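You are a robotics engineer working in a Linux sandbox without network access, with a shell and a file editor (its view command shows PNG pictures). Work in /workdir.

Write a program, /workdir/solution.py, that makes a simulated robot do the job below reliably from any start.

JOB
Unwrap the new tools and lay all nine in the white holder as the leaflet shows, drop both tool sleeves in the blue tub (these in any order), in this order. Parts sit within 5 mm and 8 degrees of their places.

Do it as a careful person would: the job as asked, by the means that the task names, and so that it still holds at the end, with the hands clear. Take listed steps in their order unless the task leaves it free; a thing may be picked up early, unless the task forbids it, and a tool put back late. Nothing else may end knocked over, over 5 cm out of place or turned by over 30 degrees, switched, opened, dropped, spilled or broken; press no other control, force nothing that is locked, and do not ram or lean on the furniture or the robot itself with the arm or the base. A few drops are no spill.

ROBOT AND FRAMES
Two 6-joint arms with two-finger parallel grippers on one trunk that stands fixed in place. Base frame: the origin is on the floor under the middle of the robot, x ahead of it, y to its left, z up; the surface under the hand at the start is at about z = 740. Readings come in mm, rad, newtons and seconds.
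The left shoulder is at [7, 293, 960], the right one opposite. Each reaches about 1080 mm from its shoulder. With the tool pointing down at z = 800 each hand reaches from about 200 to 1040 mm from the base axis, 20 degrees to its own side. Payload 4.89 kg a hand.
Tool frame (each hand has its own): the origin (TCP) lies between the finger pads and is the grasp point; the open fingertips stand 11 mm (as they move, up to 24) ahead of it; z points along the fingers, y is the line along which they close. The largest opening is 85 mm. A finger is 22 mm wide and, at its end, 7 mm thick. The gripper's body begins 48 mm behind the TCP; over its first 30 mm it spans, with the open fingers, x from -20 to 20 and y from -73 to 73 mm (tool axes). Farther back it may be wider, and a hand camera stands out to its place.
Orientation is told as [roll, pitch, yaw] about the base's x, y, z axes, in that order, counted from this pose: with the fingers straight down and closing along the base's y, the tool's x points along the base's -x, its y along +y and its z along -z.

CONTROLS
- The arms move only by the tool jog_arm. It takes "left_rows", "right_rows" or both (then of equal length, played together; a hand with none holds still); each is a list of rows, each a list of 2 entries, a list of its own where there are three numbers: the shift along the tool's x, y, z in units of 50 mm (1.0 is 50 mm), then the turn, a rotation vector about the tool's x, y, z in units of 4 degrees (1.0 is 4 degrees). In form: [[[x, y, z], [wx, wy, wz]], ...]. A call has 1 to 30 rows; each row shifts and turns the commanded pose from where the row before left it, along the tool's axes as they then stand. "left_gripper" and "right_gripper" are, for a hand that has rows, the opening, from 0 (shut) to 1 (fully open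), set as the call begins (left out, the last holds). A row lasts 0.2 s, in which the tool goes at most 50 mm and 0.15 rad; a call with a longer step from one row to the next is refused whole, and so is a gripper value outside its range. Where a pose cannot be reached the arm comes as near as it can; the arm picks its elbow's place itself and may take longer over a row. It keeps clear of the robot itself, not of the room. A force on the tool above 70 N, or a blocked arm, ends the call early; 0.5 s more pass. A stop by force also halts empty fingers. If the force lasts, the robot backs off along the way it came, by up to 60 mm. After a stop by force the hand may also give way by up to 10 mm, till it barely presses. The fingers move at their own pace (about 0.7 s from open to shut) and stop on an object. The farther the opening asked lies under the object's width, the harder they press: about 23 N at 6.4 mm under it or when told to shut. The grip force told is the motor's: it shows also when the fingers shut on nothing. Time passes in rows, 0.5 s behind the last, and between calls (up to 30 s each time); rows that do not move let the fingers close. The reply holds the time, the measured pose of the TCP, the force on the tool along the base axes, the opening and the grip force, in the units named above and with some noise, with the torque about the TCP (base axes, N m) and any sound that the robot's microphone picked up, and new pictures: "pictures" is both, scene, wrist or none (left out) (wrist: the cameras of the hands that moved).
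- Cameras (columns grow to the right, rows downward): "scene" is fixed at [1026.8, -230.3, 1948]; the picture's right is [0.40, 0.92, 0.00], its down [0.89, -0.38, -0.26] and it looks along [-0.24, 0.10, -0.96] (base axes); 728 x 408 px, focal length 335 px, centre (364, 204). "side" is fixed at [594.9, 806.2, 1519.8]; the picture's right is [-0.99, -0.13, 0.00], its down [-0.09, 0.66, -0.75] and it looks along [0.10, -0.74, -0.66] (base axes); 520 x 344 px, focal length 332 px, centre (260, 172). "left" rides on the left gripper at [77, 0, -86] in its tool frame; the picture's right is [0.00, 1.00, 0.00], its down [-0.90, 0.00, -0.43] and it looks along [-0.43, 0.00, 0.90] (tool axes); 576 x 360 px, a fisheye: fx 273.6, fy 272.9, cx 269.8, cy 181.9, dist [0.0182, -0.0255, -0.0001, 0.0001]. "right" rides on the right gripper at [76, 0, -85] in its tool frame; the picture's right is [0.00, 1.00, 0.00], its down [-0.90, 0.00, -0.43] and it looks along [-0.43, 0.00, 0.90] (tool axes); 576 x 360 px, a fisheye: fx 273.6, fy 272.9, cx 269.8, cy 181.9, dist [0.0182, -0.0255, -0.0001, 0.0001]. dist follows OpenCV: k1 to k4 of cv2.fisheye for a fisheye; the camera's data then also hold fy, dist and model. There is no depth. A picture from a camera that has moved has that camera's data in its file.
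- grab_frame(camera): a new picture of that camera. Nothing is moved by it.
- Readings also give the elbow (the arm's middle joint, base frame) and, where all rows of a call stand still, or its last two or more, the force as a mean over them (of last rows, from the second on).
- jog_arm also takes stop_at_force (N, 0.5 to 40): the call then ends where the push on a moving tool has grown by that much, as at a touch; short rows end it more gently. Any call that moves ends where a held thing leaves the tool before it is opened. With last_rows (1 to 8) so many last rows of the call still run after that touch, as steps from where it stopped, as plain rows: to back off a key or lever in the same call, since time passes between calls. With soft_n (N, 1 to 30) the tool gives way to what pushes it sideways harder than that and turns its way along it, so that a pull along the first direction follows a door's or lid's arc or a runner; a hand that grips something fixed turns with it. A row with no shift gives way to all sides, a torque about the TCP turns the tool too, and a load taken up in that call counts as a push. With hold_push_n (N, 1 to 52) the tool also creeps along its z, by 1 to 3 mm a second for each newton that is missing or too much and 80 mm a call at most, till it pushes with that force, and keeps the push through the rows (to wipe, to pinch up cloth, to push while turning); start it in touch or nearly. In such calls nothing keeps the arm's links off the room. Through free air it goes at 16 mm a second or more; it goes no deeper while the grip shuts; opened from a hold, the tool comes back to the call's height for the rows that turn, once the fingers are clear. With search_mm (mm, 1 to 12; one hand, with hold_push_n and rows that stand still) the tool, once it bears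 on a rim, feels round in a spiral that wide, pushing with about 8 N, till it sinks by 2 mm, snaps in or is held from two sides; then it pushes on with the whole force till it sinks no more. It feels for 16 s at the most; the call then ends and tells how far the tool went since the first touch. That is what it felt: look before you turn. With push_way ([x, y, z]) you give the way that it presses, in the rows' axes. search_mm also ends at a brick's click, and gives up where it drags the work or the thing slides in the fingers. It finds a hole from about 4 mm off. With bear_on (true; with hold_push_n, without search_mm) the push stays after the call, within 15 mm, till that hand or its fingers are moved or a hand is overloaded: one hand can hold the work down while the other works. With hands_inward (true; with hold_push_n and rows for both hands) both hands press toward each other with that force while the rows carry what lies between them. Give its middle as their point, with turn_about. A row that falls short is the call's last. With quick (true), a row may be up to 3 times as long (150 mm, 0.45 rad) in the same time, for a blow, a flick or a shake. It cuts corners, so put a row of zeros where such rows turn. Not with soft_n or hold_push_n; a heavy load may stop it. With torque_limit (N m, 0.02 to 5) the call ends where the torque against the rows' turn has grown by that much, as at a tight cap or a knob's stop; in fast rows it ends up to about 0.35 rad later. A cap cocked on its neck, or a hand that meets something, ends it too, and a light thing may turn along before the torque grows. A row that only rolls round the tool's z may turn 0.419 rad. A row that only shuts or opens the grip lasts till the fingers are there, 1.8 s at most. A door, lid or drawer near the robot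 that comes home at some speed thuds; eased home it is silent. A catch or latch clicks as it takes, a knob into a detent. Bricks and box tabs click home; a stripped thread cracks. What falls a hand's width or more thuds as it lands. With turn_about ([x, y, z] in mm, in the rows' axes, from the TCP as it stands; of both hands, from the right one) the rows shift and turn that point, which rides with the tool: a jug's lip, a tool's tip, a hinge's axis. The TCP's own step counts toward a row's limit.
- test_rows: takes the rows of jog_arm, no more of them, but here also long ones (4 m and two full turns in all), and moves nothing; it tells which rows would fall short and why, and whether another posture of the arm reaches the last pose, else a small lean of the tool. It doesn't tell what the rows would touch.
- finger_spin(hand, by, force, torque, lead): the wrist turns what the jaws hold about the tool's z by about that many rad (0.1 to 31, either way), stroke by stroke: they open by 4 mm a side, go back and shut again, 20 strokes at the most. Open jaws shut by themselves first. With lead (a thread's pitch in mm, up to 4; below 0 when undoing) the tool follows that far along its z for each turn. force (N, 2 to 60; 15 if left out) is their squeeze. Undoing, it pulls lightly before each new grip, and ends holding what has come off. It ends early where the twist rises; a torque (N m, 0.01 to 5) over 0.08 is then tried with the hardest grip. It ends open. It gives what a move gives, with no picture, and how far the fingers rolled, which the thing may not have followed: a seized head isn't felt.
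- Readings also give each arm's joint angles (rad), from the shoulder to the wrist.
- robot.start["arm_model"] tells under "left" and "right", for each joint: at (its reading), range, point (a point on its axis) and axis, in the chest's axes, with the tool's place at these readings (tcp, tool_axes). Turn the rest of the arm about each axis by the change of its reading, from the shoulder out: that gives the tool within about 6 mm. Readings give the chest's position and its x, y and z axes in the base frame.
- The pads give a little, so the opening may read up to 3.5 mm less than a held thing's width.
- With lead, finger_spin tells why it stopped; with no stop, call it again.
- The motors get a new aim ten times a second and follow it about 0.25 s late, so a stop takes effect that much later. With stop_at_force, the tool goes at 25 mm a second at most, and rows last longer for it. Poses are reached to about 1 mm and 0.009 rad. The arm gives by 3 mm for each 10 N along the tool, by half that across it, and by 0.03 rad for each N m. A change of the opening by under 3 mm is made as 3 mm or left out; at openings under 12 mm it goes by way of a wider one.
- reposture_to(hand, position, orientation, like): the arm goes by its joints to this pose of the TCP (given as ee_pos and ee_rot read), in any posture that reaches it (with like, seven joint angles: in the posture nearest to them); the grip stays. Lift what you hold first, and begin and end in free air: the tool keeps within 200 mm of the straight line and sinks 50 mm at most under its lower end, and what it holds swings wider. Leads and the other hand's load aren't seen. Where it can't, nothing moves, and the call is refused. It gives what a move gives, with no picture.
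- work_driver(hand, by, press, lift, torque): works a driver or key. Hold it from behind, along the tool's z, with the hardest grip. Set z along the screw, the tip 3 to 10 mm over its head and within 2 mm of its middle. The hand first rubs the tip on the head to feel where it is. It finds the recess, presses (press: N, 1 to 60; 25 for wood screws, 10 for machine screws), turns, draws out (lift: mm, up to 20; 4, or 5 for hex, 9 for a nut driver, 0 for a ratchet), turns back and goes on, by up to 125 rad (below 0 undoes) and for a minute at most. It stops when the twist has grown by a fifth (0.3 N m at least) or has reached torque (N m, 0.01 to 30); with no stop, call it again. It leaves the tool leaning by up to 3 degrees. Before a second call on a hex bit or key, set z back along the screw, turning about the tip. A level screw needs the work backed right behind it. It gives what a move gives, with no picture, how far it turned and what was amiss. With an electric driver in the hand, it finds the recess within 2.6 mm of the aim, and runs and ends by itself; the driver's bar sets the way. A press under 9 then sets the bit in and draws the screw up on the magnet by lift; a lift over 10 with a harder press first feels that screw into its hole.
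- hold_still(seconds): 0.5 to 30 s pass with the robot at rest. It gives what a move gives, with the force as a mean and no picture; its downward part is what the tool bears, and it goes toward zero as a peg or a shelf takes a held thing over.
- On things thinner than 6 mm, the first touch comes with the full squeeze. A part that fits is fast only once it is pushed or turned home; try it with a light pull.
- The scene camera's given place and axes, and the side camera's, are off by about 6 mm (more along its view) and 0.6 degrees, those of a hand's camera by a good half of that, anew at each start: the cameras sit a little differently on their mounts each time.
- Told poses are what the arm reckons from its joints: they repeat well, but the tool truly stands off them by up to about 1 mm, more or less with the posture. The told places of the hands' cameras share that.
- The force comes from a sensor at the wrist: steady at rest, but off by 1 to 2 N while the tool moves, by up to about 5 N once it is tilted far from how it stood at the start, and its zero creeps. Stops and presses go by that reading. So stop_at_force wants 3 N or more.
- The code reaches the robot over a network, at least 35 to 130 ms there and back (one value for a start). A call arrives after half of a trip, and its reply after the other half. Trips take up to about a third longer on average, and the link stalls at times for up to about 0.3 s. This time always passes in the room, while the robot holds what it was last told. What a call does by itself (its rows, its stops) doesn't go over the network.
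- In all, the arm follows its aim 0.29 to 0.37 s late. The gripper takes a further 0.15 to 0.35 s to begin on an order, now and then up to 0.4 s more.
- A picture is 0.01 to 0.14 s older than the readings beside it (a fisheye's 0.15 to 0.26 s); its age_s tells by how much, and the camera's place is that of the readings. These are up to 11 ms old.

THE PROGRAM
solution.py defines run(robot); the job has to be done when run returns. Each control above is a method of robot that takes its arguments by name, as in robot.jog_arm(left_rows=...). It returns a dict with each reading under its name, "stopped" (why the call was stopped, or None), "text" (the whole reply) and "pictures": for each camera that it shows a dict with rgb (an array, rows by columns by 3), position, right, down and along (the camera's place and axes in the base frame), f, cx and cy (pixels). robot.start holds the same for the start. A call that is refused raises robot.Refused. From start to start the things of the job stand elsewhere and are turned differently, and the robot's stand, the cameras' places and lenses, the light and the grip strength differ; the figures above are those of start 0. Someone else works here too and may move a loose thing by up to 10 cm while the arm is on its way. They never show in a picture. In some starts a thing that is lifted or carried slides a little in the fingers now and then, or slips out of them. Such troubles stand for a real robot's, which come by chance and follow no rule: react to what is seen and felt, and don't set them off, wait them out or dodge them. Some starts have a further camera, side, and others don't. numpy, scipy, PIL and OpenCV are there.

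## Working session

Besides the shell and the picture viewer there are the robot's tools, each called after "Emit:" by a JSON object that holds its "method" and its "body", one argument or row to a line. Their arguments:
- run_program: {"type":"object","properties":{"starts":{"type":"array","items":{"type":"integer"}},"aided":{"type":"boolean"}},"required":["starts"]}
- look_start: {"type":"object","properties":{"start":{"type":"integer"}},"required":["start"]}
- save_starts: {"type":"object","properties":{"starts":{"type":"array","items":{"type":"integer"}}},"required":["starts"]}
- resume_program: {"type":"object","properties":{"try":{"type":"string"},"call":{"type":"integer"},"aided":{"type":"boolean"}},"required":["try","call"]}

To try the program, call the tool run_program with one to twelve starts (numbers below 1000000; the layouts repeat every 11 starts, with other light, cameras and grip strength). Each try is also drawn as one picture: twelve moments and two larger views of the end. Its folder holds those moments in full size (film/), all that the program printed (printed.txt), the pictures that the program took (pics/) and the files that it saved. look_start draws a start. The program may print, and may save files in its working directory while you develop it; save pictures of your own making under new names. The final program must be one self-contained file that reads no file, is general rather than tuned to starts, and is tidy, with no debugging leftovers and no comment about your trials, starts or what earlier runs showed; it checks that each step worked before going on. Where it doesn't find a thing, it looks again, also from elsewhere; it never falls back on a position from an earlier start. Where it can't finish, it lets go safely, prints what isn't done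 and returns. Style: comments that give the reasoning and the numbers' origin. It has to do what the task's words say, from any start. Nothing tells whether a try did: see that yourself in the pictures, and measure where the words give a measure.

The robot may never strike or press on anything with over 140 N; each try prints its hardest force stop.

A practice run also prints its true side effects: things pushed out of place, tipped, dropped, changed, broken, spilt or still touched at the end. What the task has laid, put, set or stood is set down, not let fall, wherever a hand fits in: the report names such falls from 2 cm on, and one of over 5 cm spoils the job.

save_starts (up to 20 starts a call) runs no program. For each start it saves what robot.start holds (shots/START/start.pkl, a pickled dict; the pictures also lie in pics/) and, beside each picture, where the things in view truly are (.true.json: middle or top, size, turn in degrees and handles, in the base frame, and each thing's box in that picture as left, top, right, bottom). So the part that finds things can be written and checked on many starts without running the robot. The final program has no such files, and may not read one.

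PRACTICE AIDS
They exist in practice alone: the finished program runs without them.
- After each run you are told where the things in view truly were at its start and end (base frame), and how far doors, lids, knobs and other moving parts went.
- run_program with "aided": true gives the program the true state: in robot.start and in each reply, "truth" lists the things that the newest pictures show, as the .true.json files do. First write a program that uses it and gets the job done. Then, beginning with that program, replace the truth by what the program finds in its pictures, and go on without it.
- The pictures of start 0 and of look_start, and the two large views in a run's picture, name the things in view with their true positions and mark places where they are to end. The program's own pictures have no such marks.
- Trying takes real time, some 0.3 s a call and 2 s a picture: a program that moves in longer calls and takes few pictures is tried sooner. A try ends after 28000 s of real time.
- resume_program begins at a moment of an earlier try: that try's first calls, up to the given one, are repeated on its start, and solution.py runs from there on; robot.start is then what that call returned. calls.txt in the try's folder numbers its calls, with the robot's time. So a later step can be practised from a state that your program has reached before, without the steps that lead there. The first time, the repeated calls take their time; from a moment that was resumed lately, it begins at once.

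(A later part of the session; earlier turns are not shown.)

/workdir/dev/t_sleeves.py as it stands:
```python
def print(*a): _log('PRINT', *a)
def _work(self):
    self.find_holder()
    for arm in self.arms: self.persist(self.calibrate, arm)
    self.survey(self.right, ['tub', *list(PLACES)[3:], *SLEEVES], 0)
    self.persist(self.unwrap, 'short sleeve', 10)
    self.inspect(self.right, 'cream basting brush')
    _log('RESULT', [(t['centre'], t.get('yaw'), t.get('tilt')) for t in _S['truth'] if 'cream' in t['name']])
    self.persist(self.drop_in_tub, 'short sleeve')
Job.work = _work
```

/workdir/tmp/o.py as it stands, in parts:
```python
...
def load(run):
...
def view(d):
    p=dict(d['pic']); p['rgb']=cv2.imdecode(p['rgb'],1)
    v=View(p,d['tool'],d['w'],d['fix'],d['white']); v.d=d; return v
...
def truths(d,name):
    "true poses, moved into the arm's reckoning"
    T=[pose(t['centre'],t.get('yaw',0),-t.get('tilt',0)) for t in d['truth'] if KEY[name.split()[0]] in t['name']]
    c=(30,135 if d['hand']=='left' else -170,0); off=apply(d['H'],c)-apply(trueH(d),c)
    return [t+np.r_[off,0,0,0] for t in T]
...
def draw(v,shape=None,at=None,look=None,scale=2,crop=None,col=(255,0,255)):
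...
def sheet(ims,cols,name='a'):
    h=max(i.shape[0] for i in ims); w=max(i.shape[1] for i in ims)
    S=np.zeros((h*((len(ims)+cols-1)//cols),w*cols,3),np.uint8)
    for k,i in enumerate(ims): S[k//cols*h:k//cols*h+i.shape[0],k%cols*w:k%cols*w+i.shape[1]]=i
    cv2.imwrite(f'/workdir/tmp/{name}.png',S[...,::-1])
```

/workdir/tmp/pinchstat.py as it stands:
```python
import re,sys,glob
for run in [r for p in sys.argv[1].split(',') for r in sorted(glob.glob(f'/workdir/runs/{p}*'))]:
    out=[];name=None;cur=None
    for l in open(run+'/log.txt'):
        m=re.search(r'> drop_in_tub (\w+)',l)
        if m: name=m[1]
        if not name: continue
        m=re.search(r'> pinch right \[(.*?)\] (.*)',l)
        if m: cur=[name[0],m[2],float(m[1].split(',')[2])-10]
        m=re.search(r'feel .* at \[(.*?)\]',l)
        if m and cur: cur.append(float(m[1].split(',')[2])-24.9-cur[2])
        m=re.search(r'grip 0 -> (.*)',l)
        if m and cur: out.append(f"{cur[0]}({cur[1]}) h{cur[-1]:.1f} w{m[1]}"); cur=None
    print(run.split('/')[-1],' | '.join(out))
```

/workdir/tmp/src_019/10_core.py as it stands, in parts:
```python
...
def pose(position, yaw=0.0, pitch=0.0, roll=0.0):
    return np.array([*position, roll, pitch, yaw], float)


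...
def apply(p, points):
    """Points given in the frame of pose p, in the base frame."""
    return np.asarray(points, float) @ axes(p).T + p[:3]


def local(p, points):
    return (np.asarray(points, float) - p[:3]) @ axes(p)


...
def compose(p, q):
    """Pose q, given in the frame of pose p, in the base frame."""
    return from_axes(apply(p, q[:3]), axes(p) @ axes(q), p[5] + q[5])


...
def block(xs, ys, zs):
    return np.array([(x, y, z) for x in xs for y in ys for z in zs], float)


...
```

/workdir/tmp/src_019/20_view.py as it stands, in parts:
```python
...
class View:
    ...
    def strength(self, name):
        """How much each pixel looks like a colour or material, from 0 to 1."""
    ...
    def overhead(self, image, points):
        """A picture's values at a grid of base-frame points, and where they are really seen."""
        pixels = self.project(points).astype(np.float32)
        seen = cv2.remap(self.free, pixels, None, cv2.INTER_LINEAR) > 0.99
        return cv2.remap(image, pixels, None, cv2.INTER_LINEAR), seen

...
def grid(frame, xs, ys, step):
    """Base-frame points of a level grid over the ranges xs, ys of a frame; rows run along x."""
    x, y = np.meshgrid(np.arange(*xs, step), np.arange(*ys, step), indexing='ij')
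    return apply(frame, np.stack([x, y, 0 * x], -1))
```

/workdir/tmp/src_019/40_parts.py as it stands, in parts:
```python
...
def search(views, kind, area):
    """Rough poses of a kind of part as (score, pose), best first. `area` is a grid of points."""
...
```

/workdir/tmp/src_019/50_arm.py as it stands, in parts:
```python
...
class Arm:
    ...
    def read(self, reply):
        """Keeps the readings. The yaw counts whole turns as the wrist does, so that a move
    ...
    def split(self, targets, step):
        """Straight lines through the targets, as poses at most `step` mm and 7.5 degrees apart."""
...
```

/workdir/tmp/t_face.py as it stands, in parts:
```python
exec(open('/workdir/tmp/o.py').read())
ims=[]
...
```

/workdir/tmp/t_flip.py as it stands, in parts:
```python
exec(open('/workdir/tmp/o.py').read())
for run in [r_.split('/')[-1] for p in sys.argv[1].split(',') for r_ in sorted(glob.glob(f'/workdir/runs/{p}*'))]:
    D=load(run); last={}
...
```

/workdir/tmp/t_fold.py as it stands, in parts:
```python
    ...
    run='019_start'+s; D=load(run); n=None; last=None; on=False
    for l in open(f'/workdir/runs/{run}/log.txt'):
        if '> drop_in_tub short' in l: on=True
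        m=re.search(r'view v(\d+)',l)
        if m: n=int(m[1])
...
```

Emit:
{"method": "run_program", "body": {
  "starts": [218,229,240,251,215,221,220,211,213,217,219],
  "aided": true
}}

```text
start 218: the program ran to its end; ended at 219 s after 130 calls; force stops 0; side effects: none; picture: runs/020_start218/film.png
truly, at the start (base frame, mm): blue-handled pot brush middle [555.0, 376.0, 754.0], turned 86.0 degrees; green-handled pot brush middle [690.0, 386.0, 754.0], turned 89.0 degrees; orange-handled pot brush middle [812.0, 381.0, 754.0], turned 90.0 degrees; gravy ladle middle [563.0, -443.0, 746.0], turned 90.0 degrees; cream basting brush middle [667.0, -423.0, 746.0], turned 84.0 degrees; red basting brush middle [702.0, -564.0, 746.0], turned -11.0 degrees; teal vegetable brush middle [763.0, -403.0, 752.0], turned 160.0 degrees; teal vegetable brush middle [888.0, -445.0, 752.0], turned -134.0 degrees; teal vegetable brush middle [877.0, -545.0, 752.0], turned 171.0 degrees; tool sleeve middle [563.0, -455.0, 746.0]; blue tub middle [1012.0, -184.0, 777.0], turned 51.0 degrees; tool sleeve middle [665.0, -427.0, 746.0]
truly, at the end (base frame, mm): blue-handled pot brush middle [555.0, 376.0, 754.0], turned 86.0 degrees; green-handled pot brush middle [690.0, 386.0, 754.0], turned 89.0 degrees; orange-handled pot brush middle [812.0, 381.0, 754.0], turned 90.0 degrees; gravy ladle middle [563.0, -443.0, 746.0], turned 90.0 degrees; cream basting brush middle [679.0, -389.0, 746.0], turned 94.0 degrees; red basting brush middle [702.0, -564.0, 746.0], turned -11.0 degrees; teal vegetable brush middle [763.0, -403.0, 752.0], turned 160.0 degrees; teal vegetable brush middle [888.0, -445.0, 752.0], turned -134.0 degrees;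 teal vegetable brush middle [877.0, -545.0, 752.0], turned 171.0 degrees; tool sleeve middle [563.0, -455.0, 746.0]; blue tub middle [1012.0, -184.0, 777.0], turned 51.0 degrees; tool sleeve middle [1027.0, -187.0, 762.0]

start 229: the program ran to its end; ended at 229 s after 133 calls; force stops 0; side effects: none; picture: runs/020_start229/film.png
truly, at the start (base frame, mm): blue-handled pot brush middle [555.0, 376.0, 754.0], turned 86.0 degrees; green-handled pot brush middle [690.0, 386.0, 754.0], turned 89.0 degrees; orange-handled pot brush middle [811.0, 381.0, 754.0], turned 90.0 degrees; gravy ladle middle [563.0, -442.0, 746.0], turned 90.0 degrees; cream basting brush middle [667.0, -422.0, 746.0], turned 84.0 degrees; red basting brush middle [702.0, -564.0, 746.0], turned -11.0 degrees; teal vegetable brush middle [764.0, -403.0, 752.0], turned 160.0 degrees; teal vegetable brush middle [888.0, -445.0, 752.0], turned -134.0 degrees; teal vegetable brush middle [878.0, -544.0, 752.0], turned 171.0 degrees; tool sleeve middle [563.0, -455.0, 746.0]; blue tub middle [1012.0, -184.0, 777.0], turned 51.0 degrees; tool sleeve middle [665.0, -427.0, 746.0]
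truly, at the end (base frame, mm): blue-handled pot brush middle [555.0, 376.0, 754.0], turned 86.0 degrees; green-handled pot brush middle [690.0, 386.0, 754.0], turned 89.0 degrees; orange-handled pot brush middle [811.0, 381.0, 754.0], turned 90.0 degrees; gravy ladle middle [563.0, -442.0, 746.0], turned 90.0 degrees; cream basting brush middle [690.0, -390.0, 746.0], turned 101.0 degrees; red basting brush middle [702.0, -564.0, 746.0], turned -11.0 degrees; teal vegetable brush middle [764.0, -403.0, 752.0], turned 160.0 degrees; teal vegetable brush middle [888.0, -445.0, 752.0], turned -134.0 degrees; teal vegetable brush middle [878.0, -544.0, 752.0], turned 171.0 degrees; tool sleeve middle [563.0, -455.0, 746.0]; blue tub middle [1012.0, -184.0, 777.0], turned 51.0 degrees; tool sleeve middle [1031.0, -174.0, 756.0]

start 240: the program ran to its end; ended at 228 s after 130 calls; force stops 0; side effects: none; picture: runs/020_start240/film.png
truly, at the start (base frame, mm): blue-handled pot brush middle [555.0, 376.0, 754.0], turned 86.0 degrees; green-handled pot brush middle [690.0, 386.0, 754.0], turned 89.0 degrees; orange-handled pot brush middle [811.0, 381.0, 754.0], turned 90.0 degrees; gravy ladle middle [563.0, -442.0, 746.0], turned 90.0 degrees; cream basting brush middle [667.0, -422.0, 746.0], turned 84.0 degrees; red basting brush middle [702.0, -564.0, 746.0], turned -11.0 degrees; teal vegetable brush middle [764.0, -403.0, 752.0], turned 160.0 degrees; teal vegetable brush middle [888.0, -445.0, 752.0], turned -134.0 degrees; teal vegetable brush middle [878.0, -544.0, 752.0], turned 171.0 degrees; tool sleeve middle [563.0, -455.0, 746.0]; blue tub middle [1012.0, -184.0, 777.0], turned 51.0 degrees; tool sleeve middle [665.0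, -427.0, 746.0]; tool row leaflet middle [979.0, 226.0, 873.0], turned -88.0 degrees
truly, at the end (base frame, mm): blue-handled pot brush middle [555.0, 376.0, 754.0], turned 86.0 degrees; green-handled pot brush middle [690.0, 386.0, 754.0], turned 89.0 degrees; orange-handled pot brush middle [811.0, 381.0, 754.0], turned 90.0 degrees; gravy ladle middle [563.0, -442.0, 746.0], turned 90.0 degrees; cream basting brush middle [668.0, -435.0, 746.0], turned 84.0 degrees; red basting brush middle [702.0, -564.0, 746.0], turned -11.0 degrees; teal vegetable brush middle [764.0, -403.0, 752.0], turned 160.0 degrees; teal vegetable brush middle [888.0, -445.0, 752.0], turned -134.0 degrees; teal vegetable brush middle [878.0, -544.0, 752.0], turned 171.0 degrees; tool sleeve middle [563.0, -455.0, 746.0]; blue tub middle [1012.0, -184.0, 777.0], turned 51.0 degrees; tool sleeve middle [1028.0, -182.0, 764.0]

start 251: the program ran to its end; ended at 432 s after 293 calls; force stops 0; side effects: none; picture: runs/020_start251/film.png
truly, at the start (base frame, mm): blue-handled pot brush middle [555.0, 376.0, 754.0], turned 86.0 degrees; green-handled pot brush middle [690.0, 386.0, 754.0], turned 89.0 degrees; orange-handled pot brush middle [811.0, 381.0, 754.0], turned 90.0 degrees; gravy ladle middle [563.0, -442.0, 746.0], turned 90.0 degrees; cream basting brush middle [667.0, -422.0, 746.0], turned 84.0 degrees; red basting brush middle [702.0, -564.0, 746.0], turned -11.0 degrees; teal vegetable brush middle [764.0, -403.0, 752.0], turned 160.0 degrees; teal vegetable brush middle [888.0, -445.0, 752.0], turned -134.0 degrees; teal vegetable brush middle [878.0, -544.0, 752.0], turned 171.0 degrees; tool sleeve middle [563.0, -455.0, 746.0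]; blue tub middle [1012.0, -184.0, 777.0], turned 51.0 degrees; tool sleeve middle [665.0, -427.0, 746.0]; tool row leaflet middle [979.0, 226.0, 873.0], turned -88.0 degrees
truly, at the end (base frame, mm): blue-handled pot brush middle [555.0, 376.0, 754.0], turned 86.0 degrees; green-handled pot brush middle [690.0, 386.0, 754.0], turned 89.0 degrees; orange-handled pot brush middle [811.0, 381.0, 754.0], turned 90.0 degrees; gravy ladle middle [563.0, -442.0, 746.0], turned 92.0 degrees; cream basting brush middle [637.0, -433.0, 747.0], turned 104.0 degrees; red basting brush middle [702.0, -564.0, 746.0], turned -11.0 degrees; teal vegetable brush middle [764.0, -403.0, 752.0], turned 160.0 degrees; teal vegetable brush middle [888.0, -445.0, 752.0], turned -134.0 degrees; teal vegetable brush middle [878.0, -544.0, 752.0], turned 171.0 degrees; tool sleeve middle [568.0, -454.0, 749.0]; blue tub middle [1012.0, -184.0, 777.0], turned 51.0 degrees; tool sleeve middle [641.0, -438.0, 746.0]

start 215: the program ran to its end; ended at 213 s after 116 calls; force stops 0; side effects: none; picture: runs/020_start215/film.png
truly, at the start (base frame, mm): blue-handled pot brush middle [653.0, 348.0, 754.0], turned 91.0 degrees; green-handled pot brush middle [788.0, 346.0, 754.0], turned 96.0 degrees; orange-handled pot brush middle [913.0, 312.0, 754.0], turned 97.0 degrees; gravy ladle middle [663.0, -492.0, 746.0], turned 90.0 degrees; red basting brush middle [867.0, -469.0, 746.0], turned 73.0 degrees; teal vegetable brush middle [1041.0, -552.0, 752.0], turned 174.0 degrees; teal vegetable brush middle [1004.0, -437.0, 752.0], turned 172.0 degrees; teal vegetable brush middle [957.0, -554.0, 752.0], turned 96.0 degrees; tool sleeve middle [663.0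, -505.0, 746.0]; blue tub middle [1112.0, -251.0, 777.0], turned -154.0 degrees; tool sleeve middle [763.0, -482.0, 745.0]
truly, at the end (base frame, mm): blue-handled pot brush middle [653.0, 348.0, 754.0], turned 91.0 degrees; green-handled pot brush middle [788.0, 346.0, 754.0], turned 96.0 degrees; orange-handled pot brush middle [913.0, 312.0, 754.0], turned 97.0 degrees; gravy ladle middle [663.0, -492.0, 746.0], turned 90.0 degrees; cream basting brush middle [764.0, -423.0, 746.0], turned 93.0 degrees; red basting brush middle [867.0, -469.0, 746.0], turned 73.0 degrees; teal vegetable brush middle [1041.0, -552.0, 752.0], turned 174.0 degrees; teal vegetable brush middle [1004.0, -437.0, 752.0], turned 172.0 degrees; teal vegetable brush middle [957.0, -554.0, 752.0], turned 96.0 degrees; tool sleeve middle [663.0, -505.0, 746.0]; blue tub middle [1112.0, -251.0, 777.0], turned -154.0 degrees; tool sleeve middle [1120.0, -268.0, 759.0]

start 221: the program ran to its end; ended at 212 s after 116 calls; force stops 0; side effects: none; picture: runs/020_start221/film.png
truly, at the start (base frame, mm): blue-handled pot brush middle [567.0, 490.0, 754.0], turned 89.0 degrees; green-handled pot brush middle [683.0, 519.0, 754.0], turned 82.0 degrees; orange-handled pot brush middle [810.0, 521.0, 754.0], turned 87.0 degrees; gravy ladle middle [563.0, -342.0, 746.0], turned 90.0 degrees; red basting brush middle [738.0, -344.0, 746.0], turned 84.0 degrees; teal vegetable brush middle [841.0, -271.0, 752.0], turned 25.0 degrees; teal vegetable brush middle [920.0, -478.0, 752.0], turned 164.0 degrees; teal vegetable brush middle [749.0, -470.0, 752.0], turned -178.0 degrees; tool sleeve middle [563.0, -355.0, 746.0]; blue tub middle [1020.0, -62.0,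 777.0], turned -12.0 degrees; tool sleeve middle [663.0, -324.0, 745.0]
truly, at the end (base frame, mm): blue-handled pot brush middle [567.0, 490.0, 754.0], turned 89.0 degrees; green-handled pot brush middle [683.0, 519.0, 754.0], turned 82.0 degrees; orange-handled pot brush middle [810.0, 521.0, 754.0], turned 87.0 degrees; gravy ladle middle [563.0, -342.0, 746.0], turned 90.0 degrees; cream basting brush middle [686.0, -267.0, 746.0], turned 53.0 degrees; red basting brush middle [738.0, -344.0, 746.0], turned 83.0 degrees; teal vegetable brush middle [841.0, -271.0, 752.0], turned 25.0 degrees; teal vegetable brush middle [920.0, -478.0, 752.0], turned 164.0 degrees; teal vegetable brush middle [749.0, -470.0, 752.0], turned -178.0 degrees; tool sleeve middle [563.0, -355.0, 746.0]; blue tub middle [1020.0, -62.0, 777.0], turned -12.0 degrees; tool sleeve middle [1024.0, -72.0, 761.0]; tea towel middle [842.0, -618.0, 760.0], its own corners [[954.0, -693.0, 769.0], [954.0, -544.0, 745.0], [741.0, -544.0, 745.0], [732.0, -689.0, 764.0]], 25% lying open

start 220: the program ran to its end; ended at 214 s after 116 calls; force stops 0; side effects: none; picture: runs/020_start220/film.png
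truly, at the start (base frame, mm): blue-handled pot brush middle [620.0, 330.0, 754.0], turned 87.0 degrees; green-handled pot brush middle [740.0, 350.0, 754.0], turned 90.0 degrees; orange-handled pot brush middle [882.0, 369.0, 754.0], turned 84.0 degrees; gravy ladle middle [613.0, -493.0, 746.0], turned 90.0 degrees; cream basting brush middle [709.0, -440.0, 746.0], turned 89.0 degrees; red basting brush middle [785.0, -510.0, 746.0], turned 84.0 degrees; teal vegetable brush middle [941.0, -345.0, 752.0], turned 175.0 degrees; teal vegetable brush middle [895.0, -474.0, 752.0], turned -117.0 degrees; teal vegetable brush middle [1063.0, -536.0, 752.0], turned 40.0 degrees; tool sleeve middle [613.0, -505.0, 746.0]; blue tub middle [1054.0, -187.0, 777.0], turned -163.0 degrees; tool sleeve middle [713.0, -475.0, 746.0]
truly, at the end (base frame, mm): blue-handled pot brush middle [620.0, 330.0, 754.0], turned 87.0 degrees; green-handled pot brush middle [740.0, 350.0, 754.0], turned 90.0 degrees; orange-handled pot brush middle [882.0, 369.0, 754.0], turned 84.0 degrees; gravy ladle middle [613.0, -493.0, 746.0], turned 90.0 degrees; cream basting brush middle [709.0, -422.0, 746.0], turned 88.0 degrees; red basting brush middle [785.0, -510.0, 746.0], turned 84.0 degrees; teal vegetable brush middle [941.0, -345.0, 752.0], turned 175.0 degrees; teal vegetable brush middle [895.0, -474.0, 752.0], turned -117.0 degrees; teal vegetable brush middle [1063.0, -536.0, 752.0], turned 40.0 degrees; tool sleeve middle [613.0, -505.0, 746.0]; blue tub middle [1054.0, -187.0, 777.0], turned -163.0 degrees; tool sleeve middle [1069.0, -188.0, 759.0]

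start 211: the program ran to its end; ended at 210 s after 116 calls; force stops 0; side effects: none; picture: runs/020_start211/film.png
truly, at the start (base frame, mm): blue-handled pot brush middle [611.0, 526.0, 754.0], turned 98.0 degrees; green-handled pot brush middle [729.0, 491.0, 754.0], turned 89.0 degrees; orange-handled pot brush middle [853.0, 483.0, 754.0], turned 86.0 degrees; gravy ladle middle [613.0, -343.0, 746.0], turned 90.0 degrees; cream basting brush middle [712.0, -302.0, 746.0], turned 86.0 degrees; red basting brush middle [828.0, -292.0, 746.0], turned 77.0 degrees; teal vegetable brush middle [1008.0, -242.0, 752.0], turned -53.0 degrees; teal vegetable brush middle [936.0, -418.0, 752.0], turned -29.0 degrees; teal vegetable brush middle [767.0, -450.0, 752.0], turned 169.0 degrees; tool sleeve middle [613.0, -355.0, 746.0]; blue tub middle [931.0, -37.0, 777.0], turned -90.0 degrees; tool sleeve middle [713.0, -325.0, 745.0]
truly, at the end (base frame, mm): blue-handled pot brush middle [611.0, 526.0, 754.0], turned 98.0 degrees; green-handled pot brush middle [729.0, 491.0, 754.0], turned 89.0 degrees; orange-handled pot brush middle [853.0, 483.0, 754.0], turned 86.0 degrees; gravy ladle middle [613.0, -343.0, 746.0], turned 90.0 degrees; cream basting brush middle [712.0, -274.0, 746.0], turned 84.0 degrees; red basting brush middle [828.0, -292.0, 746.0], turned 77.0 degrees; teal vegetable brush middle [1008.0, -242.0, 752.0], turned -53.0 degrees; teal vegetable brush middle [936.0, -418.0, 752.0], turned -29.0 degrees; teal vegetable brush middle [767.0, -450.0, 752.0], turned 169.0 degrees; tool sleeve middle [613.0, -355.0, 746.0]; blue tub middle [931.0, -37.0, 777.0], turned -90.0 degrees; tool sleeve middle [942.0,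 -24.0, 753.0]

start 213: the program ran to its end; ended at 203 s after 116 calls; force stops 0; side effects: none; picture: runs/020_start213/film.png
truly, at the start (base frame, mm): blue-handled pot brush middle [505.0, 470.0, 754.0], turned 88.0 degrees; green-handled pot brush middle [617.0, 519.0, 754.0], turned 89.0 degrees; orange-handled pot brush middle [807.0, 458.0, 754.0], turned 95.0 degrees; gravy ladle middle [513.0, -342.0, 746.0], turned 90.0 degrees; cream basting brush middle [615.0, -307.0, 746.0], turned 85.0 degrees; red basting brush middle [698.0, -314.0, 746.0], turned 91.0 degrees; teal vegetable brush middle [929.0, -277.0, 752.0], turned 167.0 degrees; teal vegetable brush middle [791.0, -356.0, 752.0], turned 78.0 degrees; teal vegetable brush middle [738.0, -458.0, 752.0], turned -88.0 degrees; tool sleeve middle [513.0, -355.0, 746.0]; blue tub middle [936.0, -146.0, 777.0], turned -176.0 degrees; tool sleeve middle [613.0, -325.0, 745.0]
truly, at the end (base frame, mm): blue-handled pot brush middle [505.0, 470.0, 754.0], turned 88.0 degrees; green-handled pot brush middle [617.0, 519.0, 754.0], turned 89.0 degrees; orange-handled pot brush middle [807.0, 458.0, 754.0], turned 95.0 degrees; gravy ladle middle [513.0, -342.0, 746.0], turned 90.0 degrees; cream basting brush middle [615.0, -271.0, 746.0], turned 85.0 degrees; red basting brush middle [698.0, -314.0, 746.0], turned 91.0 degrees; teal vegetable brush middle [929.0, -277.0, 752.0], turned 167.0 degrees; teal vegetable brush middle [791.0, -356.0, 752.0], turned 78.0 degrees; teal vegetable brush middle [738.0, -458.0, 752.0], turned -88.0 degrees; tool sleeve middle [513.0, -355.0, 746.0]; blue tub middle [936.0, -146.0, 777.0], turned -176.0 degrees; tool sleeve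 middle [945.0, -160.0, 761.0]; tea towel middle [792.0, -618.0, 760.0], its own corners [[904.0, -693.0, 769.0], [904.0, -544.0, 745.0], [691.0, -544.0, 745.0], [682.0, -689.0, 764.0]], 25% lying open; white towel tub middle [793.0, -620.0, 765.0], turned -90.0 degrees

start 217: the program ran to its end; ended at 196 s after 108 calls; force stops 0; side effects: none; picture: runs/020_start217/film.png
truly, at the start (base frame, mm): blue-handled pot brush middle [557.0, 397.0, 754.0], turned 101.0 degrees; green-handled pot brush middle [687.0, 375.0, 754.0], turned 83.0 degrees; orange-handled pot brush middle [799.0, 414.0, 754.0], turned 92.0 degrees; gravy ladle middle [563.0, -443.0, 746.0], turned 90.0 degrees; cream basting brush middle [946.0, -402.0, 746.0], turned -84.0 degrees; red basting brush middle [694.0, -563.0, 746.0], turned 16.0 degrees; teal vegetable brush middle [746.0, -372.0, 752.0], turned 176.0 degrees; teal vegetable brush middle [824.0, -467.0, 752.0], turned 26.0 degrees; teal vegetable brush middle [940.0, -554.0, 752.0], turned 54.0 degrees; tool sleeve middle [563.0, -455.0, 746.0]; blue tub middle [890.0, -165.0, 777.0], turned -93.0 degrees; tool sleeve middle [663.0, -425.0, 745.0]
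truly, at the end (base frame, mm): blue-handled pot brush middle [557.0, 397.0, 754.0], turned 101.0 degrees; green-handled pot brush middle [687.0, 375.0, 754.0], turned 83.0 degrees; orange-handled pot brush middle [799.0, 414.0, 754.0], turned 92.0 degrees; cream basting brush middle [946.0, -402.0, 746.0], turned -84.0 degrees; red basting brush middle [694.0, -563.0, 746.0], turned 16.0 degrees; teal vegetable brush middle [746.0, -372.0, 752.0], turned 176.0 degrees; teal vegetable brush middle [824.0, -467.0, 752.0], turned 26.0 degrees; teal vegetable brush middle [940.0, -554.0, 752.0], turned 54.0 degrees; tool sleeve middle [563.0, -455.0, 746.0]; blue tub middle [890.0, -165.0, 777.0], turned -93.0 degrees; tool sleeve middle [904.0, -159.0, 758.0]

start 219: the program ran to its end; ended at 187 s after 109 calls; force stops 0; side effects: none; picture: runs/020_start219/film.png
truly, at the start (base frame, mm): blue-handled pot brush middle [573.0, 485.0, 754.0], turned 92.0 degrees; green-handled pot brush middle [693.0, 513.0, 754.0], turned 87.0 degrees; orange-handled pot brush middle [803.0, 490.0, 754.0], turned 85.0 degrees; gravy ladle middle [563.0, -343.0, 746.0], turned 90.0 degrees; cream basting brush middle [753.0, -448.0, 746.0], turned 3.0 degrees; red basting brush middle [738.0, -313.0, 746.0], turned 86.0 degrees; teal vegetable brush middle [822.0, -247.0, 752.0], turned -82.0 degrees; teal vegetable brush middle [913.0, -248.0, 752.0], turned -164.0 degrees; teal vegetable brush middle [905.0, -444.0, 752.0], turned 102.0 degrees; tool sleeve middle [563.0, -355.0, 746.0]; blue tub middle [890.0, -55.0, 777.0], turned -90.0 degrees; tool sleeve middle [663.0, -325.0, 745.0]
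truly, at the end (base frame, mm): blue-handled pot brush middle [573.0, 485.0, 754.0], turned 92.0 degrees; green-handled pot brush middle [693.0, 513.0, 754.0], turned 87.0 degrees; orange-handled pot brush middle [803.0, 490.0, 754.0], turned 85.0 degrees; cream basting brush middle [753.0, -448.0, 746.0], turned 3.0 degrees; red basting brush middle [738.0, -313.0, 746.0], turned 86.0 degrees; teal vegetable brush middle [822.0, -247.0, 752.0], turned -82.0 degrees; teal vegetable brush middle [913.0, -248.0, 752.0], turned -164.0 degrees; teal vegetable brush middle [905.0, -444.0, 752.0], turned 102.0 degrees; tool sleeve middle [563.0, -355.0, 746.0]; blue tub middle [890.0, -55.0, 777.0], turned -90.0 degrees; tool sleeve middle [899.0, -61.0, 757.0]; tea towel middle [841.0, -618.0, 760.0], its own corners [[954.0, -693.0, 769.0], [954.0, -544.0, 745.0], [740.0, -544.0, 745.0], [732.0, -689.0, 764.0]], 25% lying open; white towel tub middle [843.0, -620.0, 765.0], turned -90.0 degrees
```

```bash
cd /workdir; grep -H -E "RESULT|PRINT" runs/020*/log.txt | sed -E 's/runs.020_start//; s/.log.txt//; s/ +/ /g' | cut -c1-150; python3 tmp/pinchstat.py 020; awk '$1>90' runs/020_start251/log.txt | grep -E "> unwrap|spot (short|cream)|feel|grip|PRINT|find_|snag_side|STOP|FORCE|view" | grep -v -E "view v[0-9]+ right \[[0-9.,\ -]*(9[0-9][0-9]|10[0-9][0-9])\.[0-9], -?0" | sed -E 's/ +/ /g; s/, /,/g' | cut -c1-125 | head -60
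```

```text
211: 149.8 343 c94 RESULT [([712.0, -274.0, 746.0], 84.0, 0)]
211: 209.9 588 c116 PRINT Not done: finding the holder, laying the orange pot brush, laying the blue pot brush, laying the green pot brush, laying the
213: 150.7 354 c94 RESULT [([615.0, -271.0, 746.0], 85.0, 0)]
213: 203.3 525 c116 PRINT Not done: finding the holder, laying the orange pot brush, laying the blue pot brush, laying the green pot brush, laying the
215: 160.1 367 c94 RESULT [([764.0, -423.0, 746.0], 93.0, 0)]
215: 213.3 548 c116 PRINT Not done: finding the holder, laying the orange pot brush, laying the blue pot brush, laying the green pot brush, laying the
217: 137.7 251 c86 RESULT [([946.0, -402.0, 746.0], -84.0, 0)]
217: 195.8 508 c108 PRINT Not done: finding the holder, laying the orange pot brush, laying the blue pot brush, laying the green pot brush, laying the
218: 166.4 513 c108 RESULT [([679.0, -389.0, 746.0], 94.0, 0)]
218: 218.8 689 c130 PRINT Not done: finding the holder, laying the orange pot brush, laying the blue pot brush, laying the green pot brush, laying the
219: 129.1 264 c86 RESULT [([753.0, -448.0, 746.0], 3.0, 0)]
219: 187.4 531 c109 PRINT Not done: finding the holder, laying the orange pot brush, laying the blue pot brush, laying the green pot brush, laying the
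220: 159.8 354 c94 RESULT [([709.0, -422.0, 746.0], 88.0, 0)]
220: 214.1 563 c116 PRINT Not done: finding the holder, laying the orange pot brush, laying the blue pot brush, laying the green pot brush, laying the
221: 158.9 365 c94 RESULT [([686.0, -267.0, 746.0], 53.0, 0)]
221: 212.4 616 c116 PRINT Not done: finding the holder, laying the orange pot brush, laying the blue pot brush, laying the green pot brush, laying the
229: 170.0 606 c111 RESULT [([690.0, -390.0, 746.0], 101.0, 0)]
229: 228.7 833 c133 PRINT Not done: finding the holder, laying the orange pot brush, laying the blue pot brush, laying the green pot brush, laying the
240: 174.0 502 c108 RESULT [([668.0, -435.0, 746.0], 84.0, 0)]
240: 228.1 720 c130 PRINT Not done: finding the holder, laying the orange pot brush, laying the blue pot brush, laying the green pot brush, laying the
251: 111.2 174 c75 PRINT Trying again: the fingers closed to 0 mm on the sleeve
251: 158.1 261 c108 PRINT Trying again: the fingers closed to 0 mm on the sleeve
251: 236.2 736 c152 PRINT Trying again: nothing came out of the short sleeve
251: 348.7 916 c233 PRINT Going on without it: the short sleeve is not to be found
251: 424.9 979 c290 PRINT Giving up: the cream basting brush is not to be found
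251: 432.2 983 c293 PRINT Not done: finding the holder, laying the orange pot brush, laying the blue pot brush, laying the green pot brush, laying the
020_start211 s(24) h1.1 w1.6
020_start213 s(24) h1.3 w1.7
020_start215 s(24) h1.4 w1.5
020_start217 s(24) h1.1 w1.7
020_start218 s(24) h0.9 w1.6
020_start219 s(24) h1.1 w2.1
020_start220 s(24) h1.5 w1.7
020_start221 s(24) h1.0 w1.6
020_start229 s(24) h1.1 w1.8
020_start240 s(24) h1.1 w1.8
020_start251 
 91.5 126 c65 spot cream basting brush None 
 91.5 128 c65 spot short sleeve [668.5,-425.2,748.8,0.0,0.0,89.9] ERR [1.8,-3.5,2.8,0.0,0.0]
 91.5 128 c65 > unwrap short sleeve 0
 101.6 139 c68 view v21 right [668.3,-424.3,868.5,-0.1,0.1,90.0]
 101.6 139 c68 spot short sleeve [668.8,-423.9,748.8,0.0,0.0,90.1] ERR [3.1,-3.8,2.8,0.0,0.0]
 105.0 144 c71 view v22 right [669.0,-311.1,858.8,0.2,-0.2,90.0]
 105.0 144 c71 < snag_side -1
 105.0 144 c71 < find_corner [689.7,-336.3,742.8,0.0,0.0,90.1]
 109.8 162 c74 feel [689.7,-336.3,764.3,0.0,0.0,90.1] at [690.4,-336.7,764.4,0.1,0.4,90.0] left 0.82
 111.2 174 c75 grip 0 -> 0.0
 111.2 174 c75 PRINT Trying again: the fingers closed to 0 mm on the sleeve
 112.5 183 c76 grip 15.00 -> 14.7
 113.9 188 c77 > unwrap short sleeve 1
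 142.0 224 c98 spot cream basting brush None 
 149.3 234 c101 view v30 right [666.9,-424.9,869.1,-0.1,0.2,90.2]
 149.3 234 c101 spot short sleeve [667.0,-424.7,748.8,0.0,0.0,87.6] ERR [1.4,-3.0,2.8,0.0,0.0]
 151.9 238 c104 view v31 right [671.9,-311.0,859.1,0.2,-0.4,87.9]
 151.9 238 c104 < snag_side -1
 151.9 238 c104 < find_corner [690.7,-338.2,742.8,0.0,0.0,87.6]
 156.7 250 c107 feel [690.7,-338.2,764.3,0.0,0.0,87.6] at [690.4,-338.0,764.7,0.1,0.0,88.0] left 0.53
 158.1 261 c108 grip 0 -> 0.0
 158.1 261 c108 PRINT Trying again: the fingers closed to 0 mm on the sleeve
 159.4 271 c109 grip 15.00 -> 14.7
 160.8 280 c110 > unwrap short sleeve 2
 188.7 316 c131 spot cream basting brush None 
 195.5 323 c134 view v39 right [666.6,-426.4,869.2,0.4,0.0,87.5]
 195.5 323 c134 spot short sleeve [666.4,-425.8,748.8,0.0,0.0,87.3] ERR [1.3,-2.4,2.8,0.0,0.0]
 198.1 327 c137 view v40 right [671.0,-311.6,858.7,-0.2,-0.1,87.4]
 198.1 327 c137 < snag_side 0
 201.9 332 c140 view v41 right [664.3,-468.9,859.3,0.0,0.0,87.5]
 201.9 332 c140 < find_tip [659.8,-511.6,742.8,0.0,0.0,87.3]
 212.2 345 c144 feel [659.8,-511.6,764.3,0.0,0.0,87.3] at [660.4,-512.1,763.8,0.1,0.0,87.3] left 0.91
 213.6 367 c145 grip 0 -> 1.6
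 222.2 538 c149 view v42 left [670.6,-200.1,948.9,0.3,-24.8,-90.0]
 222.2 539 c149 spot cream basting brush None 
 236.2 736 c152 feel [659.5,-519.6,768.3,0.0,0.0,87.3] at [660.4,-520.0,767.8,0.0,0.0,87.3] left 1.15
 236.2 736 c152 PRINT Trying again: nothing came out of the short sleeve
 237.9 760 c153 grip 99.90 -> 84.9
 240.2 790 c155 feel [660.4,-520.0,764.8,0.0,0.0,87.3] at [660.5,-519.9,764.7,0.0,0.0,87.3] left 0.17
 241.4 808 c156 grip 16.60 -> 16.3
 242.9 819 c157 > unwrap short sleeve 3
 266.3 841 c173 spot cream basting brush None 
 271.5 845 c176 view v48 right [666.1,-425.2,869.2,0.0,0.0,87.0]
 271.5 845 c176 spot short sleeve None 
 289.2 861 c191 spot short sleeve None 
 318.3 888 c212 spot short sleeve None 
 348.7 916 c233 spot short sleeve None 
 348.7 916 c233 PRINT Going on without it: the short sleeve is not to be found
 366.1 932 c248 spot cream basting brush None 
 396.8 956 c269 spot cream basting brush None 
 424.9 979 c290 spot cream basting brush None 
 424.9 979 c290 PRINT Giving up: the cream basting brush is not to be found
 428.2 981 c291 grip 100.10 -> 85.1
 432.2 983 c293 PRINT Not done: finding the holder,laying the orange pot brush,laying the blue pot brush,laying the green pot
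```

```bash
cd /workdir && cat > tmp/t_seq.py <<'E'
exec(open('/workdir/tmp/o.py').read())
D=load('020_start251'); ims=[]
for n,P in ((22,(689.7,-336.3,742.8,0,0,90.1)),(31,(690.7,-338.2,742.8,0,0,87.6)),(40,None)):
    v=view(D[n]); F=pose((675,-350,744),90); A=grid(F,(-50,36),(-43,43),0.25)[::-1,::-1]
    im,_=v.overhead(v.picture['rgb'],A); im=np.ascontiguousarray(im); cv2.putText(im,f"v{n}",(3,12),0,0.45,(255,255,0),1); ims.append(im)
    def poly(Q,c):
        q=local(F,Q)[:,:2]; cv2.polylines(im,[cv2.convexHull((([36,43]-q)/0.25)[:,::-1].astype(np.int32))],True,c,1)
    if P:
        for sg in (-1,1): poly(apply(np.array(P),block((-11,11),(sg*12.5,sg*19.5),[0])),(255,0,255))
    T=truths(D[n],'cream basting brush')
    if T: poly(apply(T[0],block((26,73.5),(-21.5,21.5),[0])),(0,255,0))
    print(n,[(t['centre'],t.get('yaw'),t.get('tilt')) for t in D[n]['truth'] if 'cream' in t['name']])
for n in (42,48):
    im=view(D[n]).picture['rgb'][:344,100:444].copy(); cv2.putText(im,f"v{n}",(3,12),0,0.45,(255,255,0),1); ims.append(im)
    print(n,[(t['centre'],t.get('yaw'),t.get('tilt')) for t in D[n]['truth'] if 'cream' in t['name']])
ims.append(draw(view(D[48]),look='film',scale=1)[:344,100:444])
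sheet(ims,3)
E
python3 tmp/t_seq.py
```

```text
22 [([667.0, -422.0, 746.0], 84.0, 0)]
31 [([667.0, -425.0, 746.0], 84.0, 0)]
40 [([667.0, -426.0, 746.0], 85.0, 0)]
42 [([614.0, -605.0, 782.0], 123.0, 36)]
48 [([637.0, -433.0, 747.0], 104.0, 1)]
```

View /workdir/tmp/a.png

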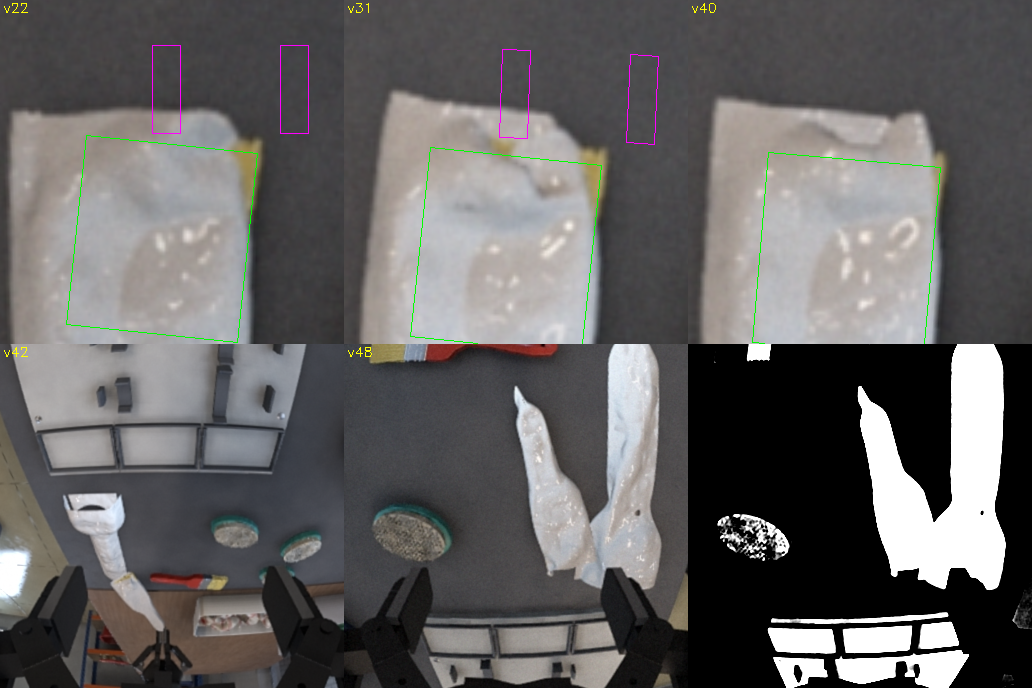

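```bash
cd /workdir && cat > tmp/t_corner.py <<'E'
exec(open('/workdir/tmp/o.py').read())
import re
ims=[]
for run in [r_.split('/')[-1] for p in sys.argv[1].split(',') for r_ in sorted(glob.glob(f'/workdir/runs/{p}*'))]:
    if int(run.split('start')[1])%11!=9: continue
    D=load(run); n=None; cur=None; out=[]
    for l in open(f'/workdir/runs/{run}/log.txt'):
        m=re.search(r'view v(\d+)',l)
        if m: n=int(m[1])
        m=re.search(r'> free_snag right \. (\[.*?\])',l)
        if m: at=np.array(eval(m[1]))
        if '< snag_side' in l:
            v=view(D[n]); mouth=compose(at,pose((89,0,-4)))
            def yellow(xs,ys):
                values,seen=v.overhead(v.strength('yellow'),grid(mouth,xs,ys,1.0)); return round((values*seen).sum())
            out.append(f'y{yellow((-40,5),(20,42))}/{yellow((-40,5),(-42,-20))}')
        if '< find_corner' in l: cur=[n,None,0]
        m=re.search(r'feel .* at (\[.*?\])',l)
        if m and cur: cur[1]=np.array(eval(m[1])); cur[2]+=1
        m=re.search(r'grip 0 -> (.*)',l)
        if m and cur:
            v=view(D[cur[0]]); P=cur[1].copy(); tab=D[cur[0]]['H'][2]-10; h=P[2]-24.6-tab; P[2]=tab+4
            F=pose(P[:3],90); A=grid(F,(-30,15),(-24,26),0.25)[::-1,::-1]
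            im,_=v.overhead(v.picture['rgb'],A); im=np.ascontiguousarray(im)
            def poly(Q,c):
                q=local(F,Q)[:,:2]; cv2.polylines(im,[cv2.convexHull((([15,26]-q)/0.25)[:,::-1].astype(np.int32))],True,c,1)
            for sg in (-1,1): poly(apply(P,block((-11,11),(sg*12.5,sg*19.5),[0])),(255,0,255))
            poly(apply(P,block((-11,11),(-.1,.1),[0])),(255,0,255))
            cv2.putText(im,f"{run[1:3]}/{run[9:]} h{h:.1f} n{cur[2]} w{m[1]}",(3,12),0,0.42,(255,255,0),1); ims.append(im); out.append('w'+m[1]); cur=None
        if 'nothing came' in l: out.append('NOTHING')
    print(run,' '.join(out))
sheet(ims,7)
E
python3 tmp/t_corner.py 014,016,017,018,019,020
```

```text
Traceback (most recent call last):
  File "/workdir/tmp/t_corner.py", line 13, in <module>
    v=view(D[n]); mouth=compose(at,pose((89,0,-4)))
                                ^^
NameError: name 'at' is not defined
```

View /workdir/tmp/a.png

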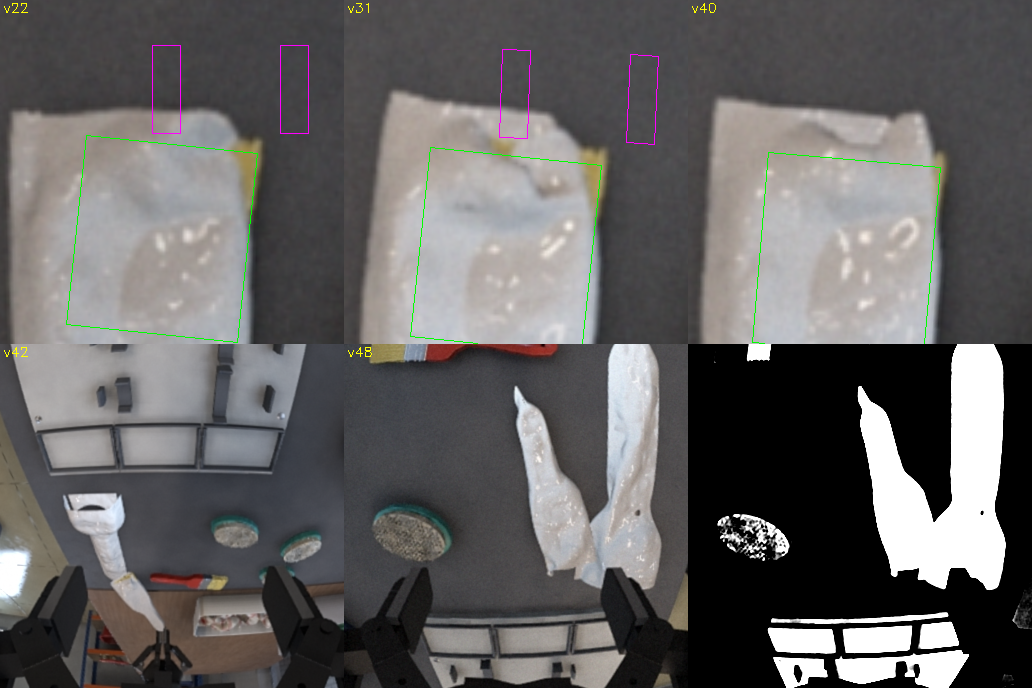

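```bash
cd /workdir && sed -i "s/m=re.search(r'> free_snag right \\\\. (\\\\\[.\*?\\\\\])',l)/m=re.search(r'spot short sleeve (\\\\[.*?\\\\])',l)/" tmp/t_corner.py && grep -n "spot short" tmp/t_corner.py && python3 tmp/t_corner.py 014,016,017,018,019,020
```

```text
10:        m=re.search(r'spot short sleeve (\[.*?\])',l)
014_start31 y0/65 w0.8
016_start42 y0/67 w0.3 y0/78 w1.2 NOTHING y0/88 w0.0 y0/91 w0.9 y0/32 w1.2 y0/71 w17.7
017_start108 y0/65 w0.0 y0/59 w1.1 y0/0
017_start119 y0/67 w1.2 y0/0
017_start130 y0/71 w1.1 y0/0
017_start141 y0/71 w1.3 y0/0
017_start152 y0/69 w1.0 y0/0
017_start163 y0/65 w1.3 y0/0
017_start174 y0/76 w1.2 y0/0
017_start185 y0/66 w1.3 y0/0
017_start86 y0/68 w1.1 y0/0
017_start97 y0/71 w1.1 y0/0
019_start207 y0/69 w0.4 y0/27 w0.8 y0/0 NOTHING y0/0
020_start218 y0/76 w1.2 y0/0
020_start229 y0/67 w1.0 y0/0
020_start240 y0/76 w1.0 y0/0
020_start251 y0/59 w0.0 y0/52 w0.0 y0/10 NOTHING
```

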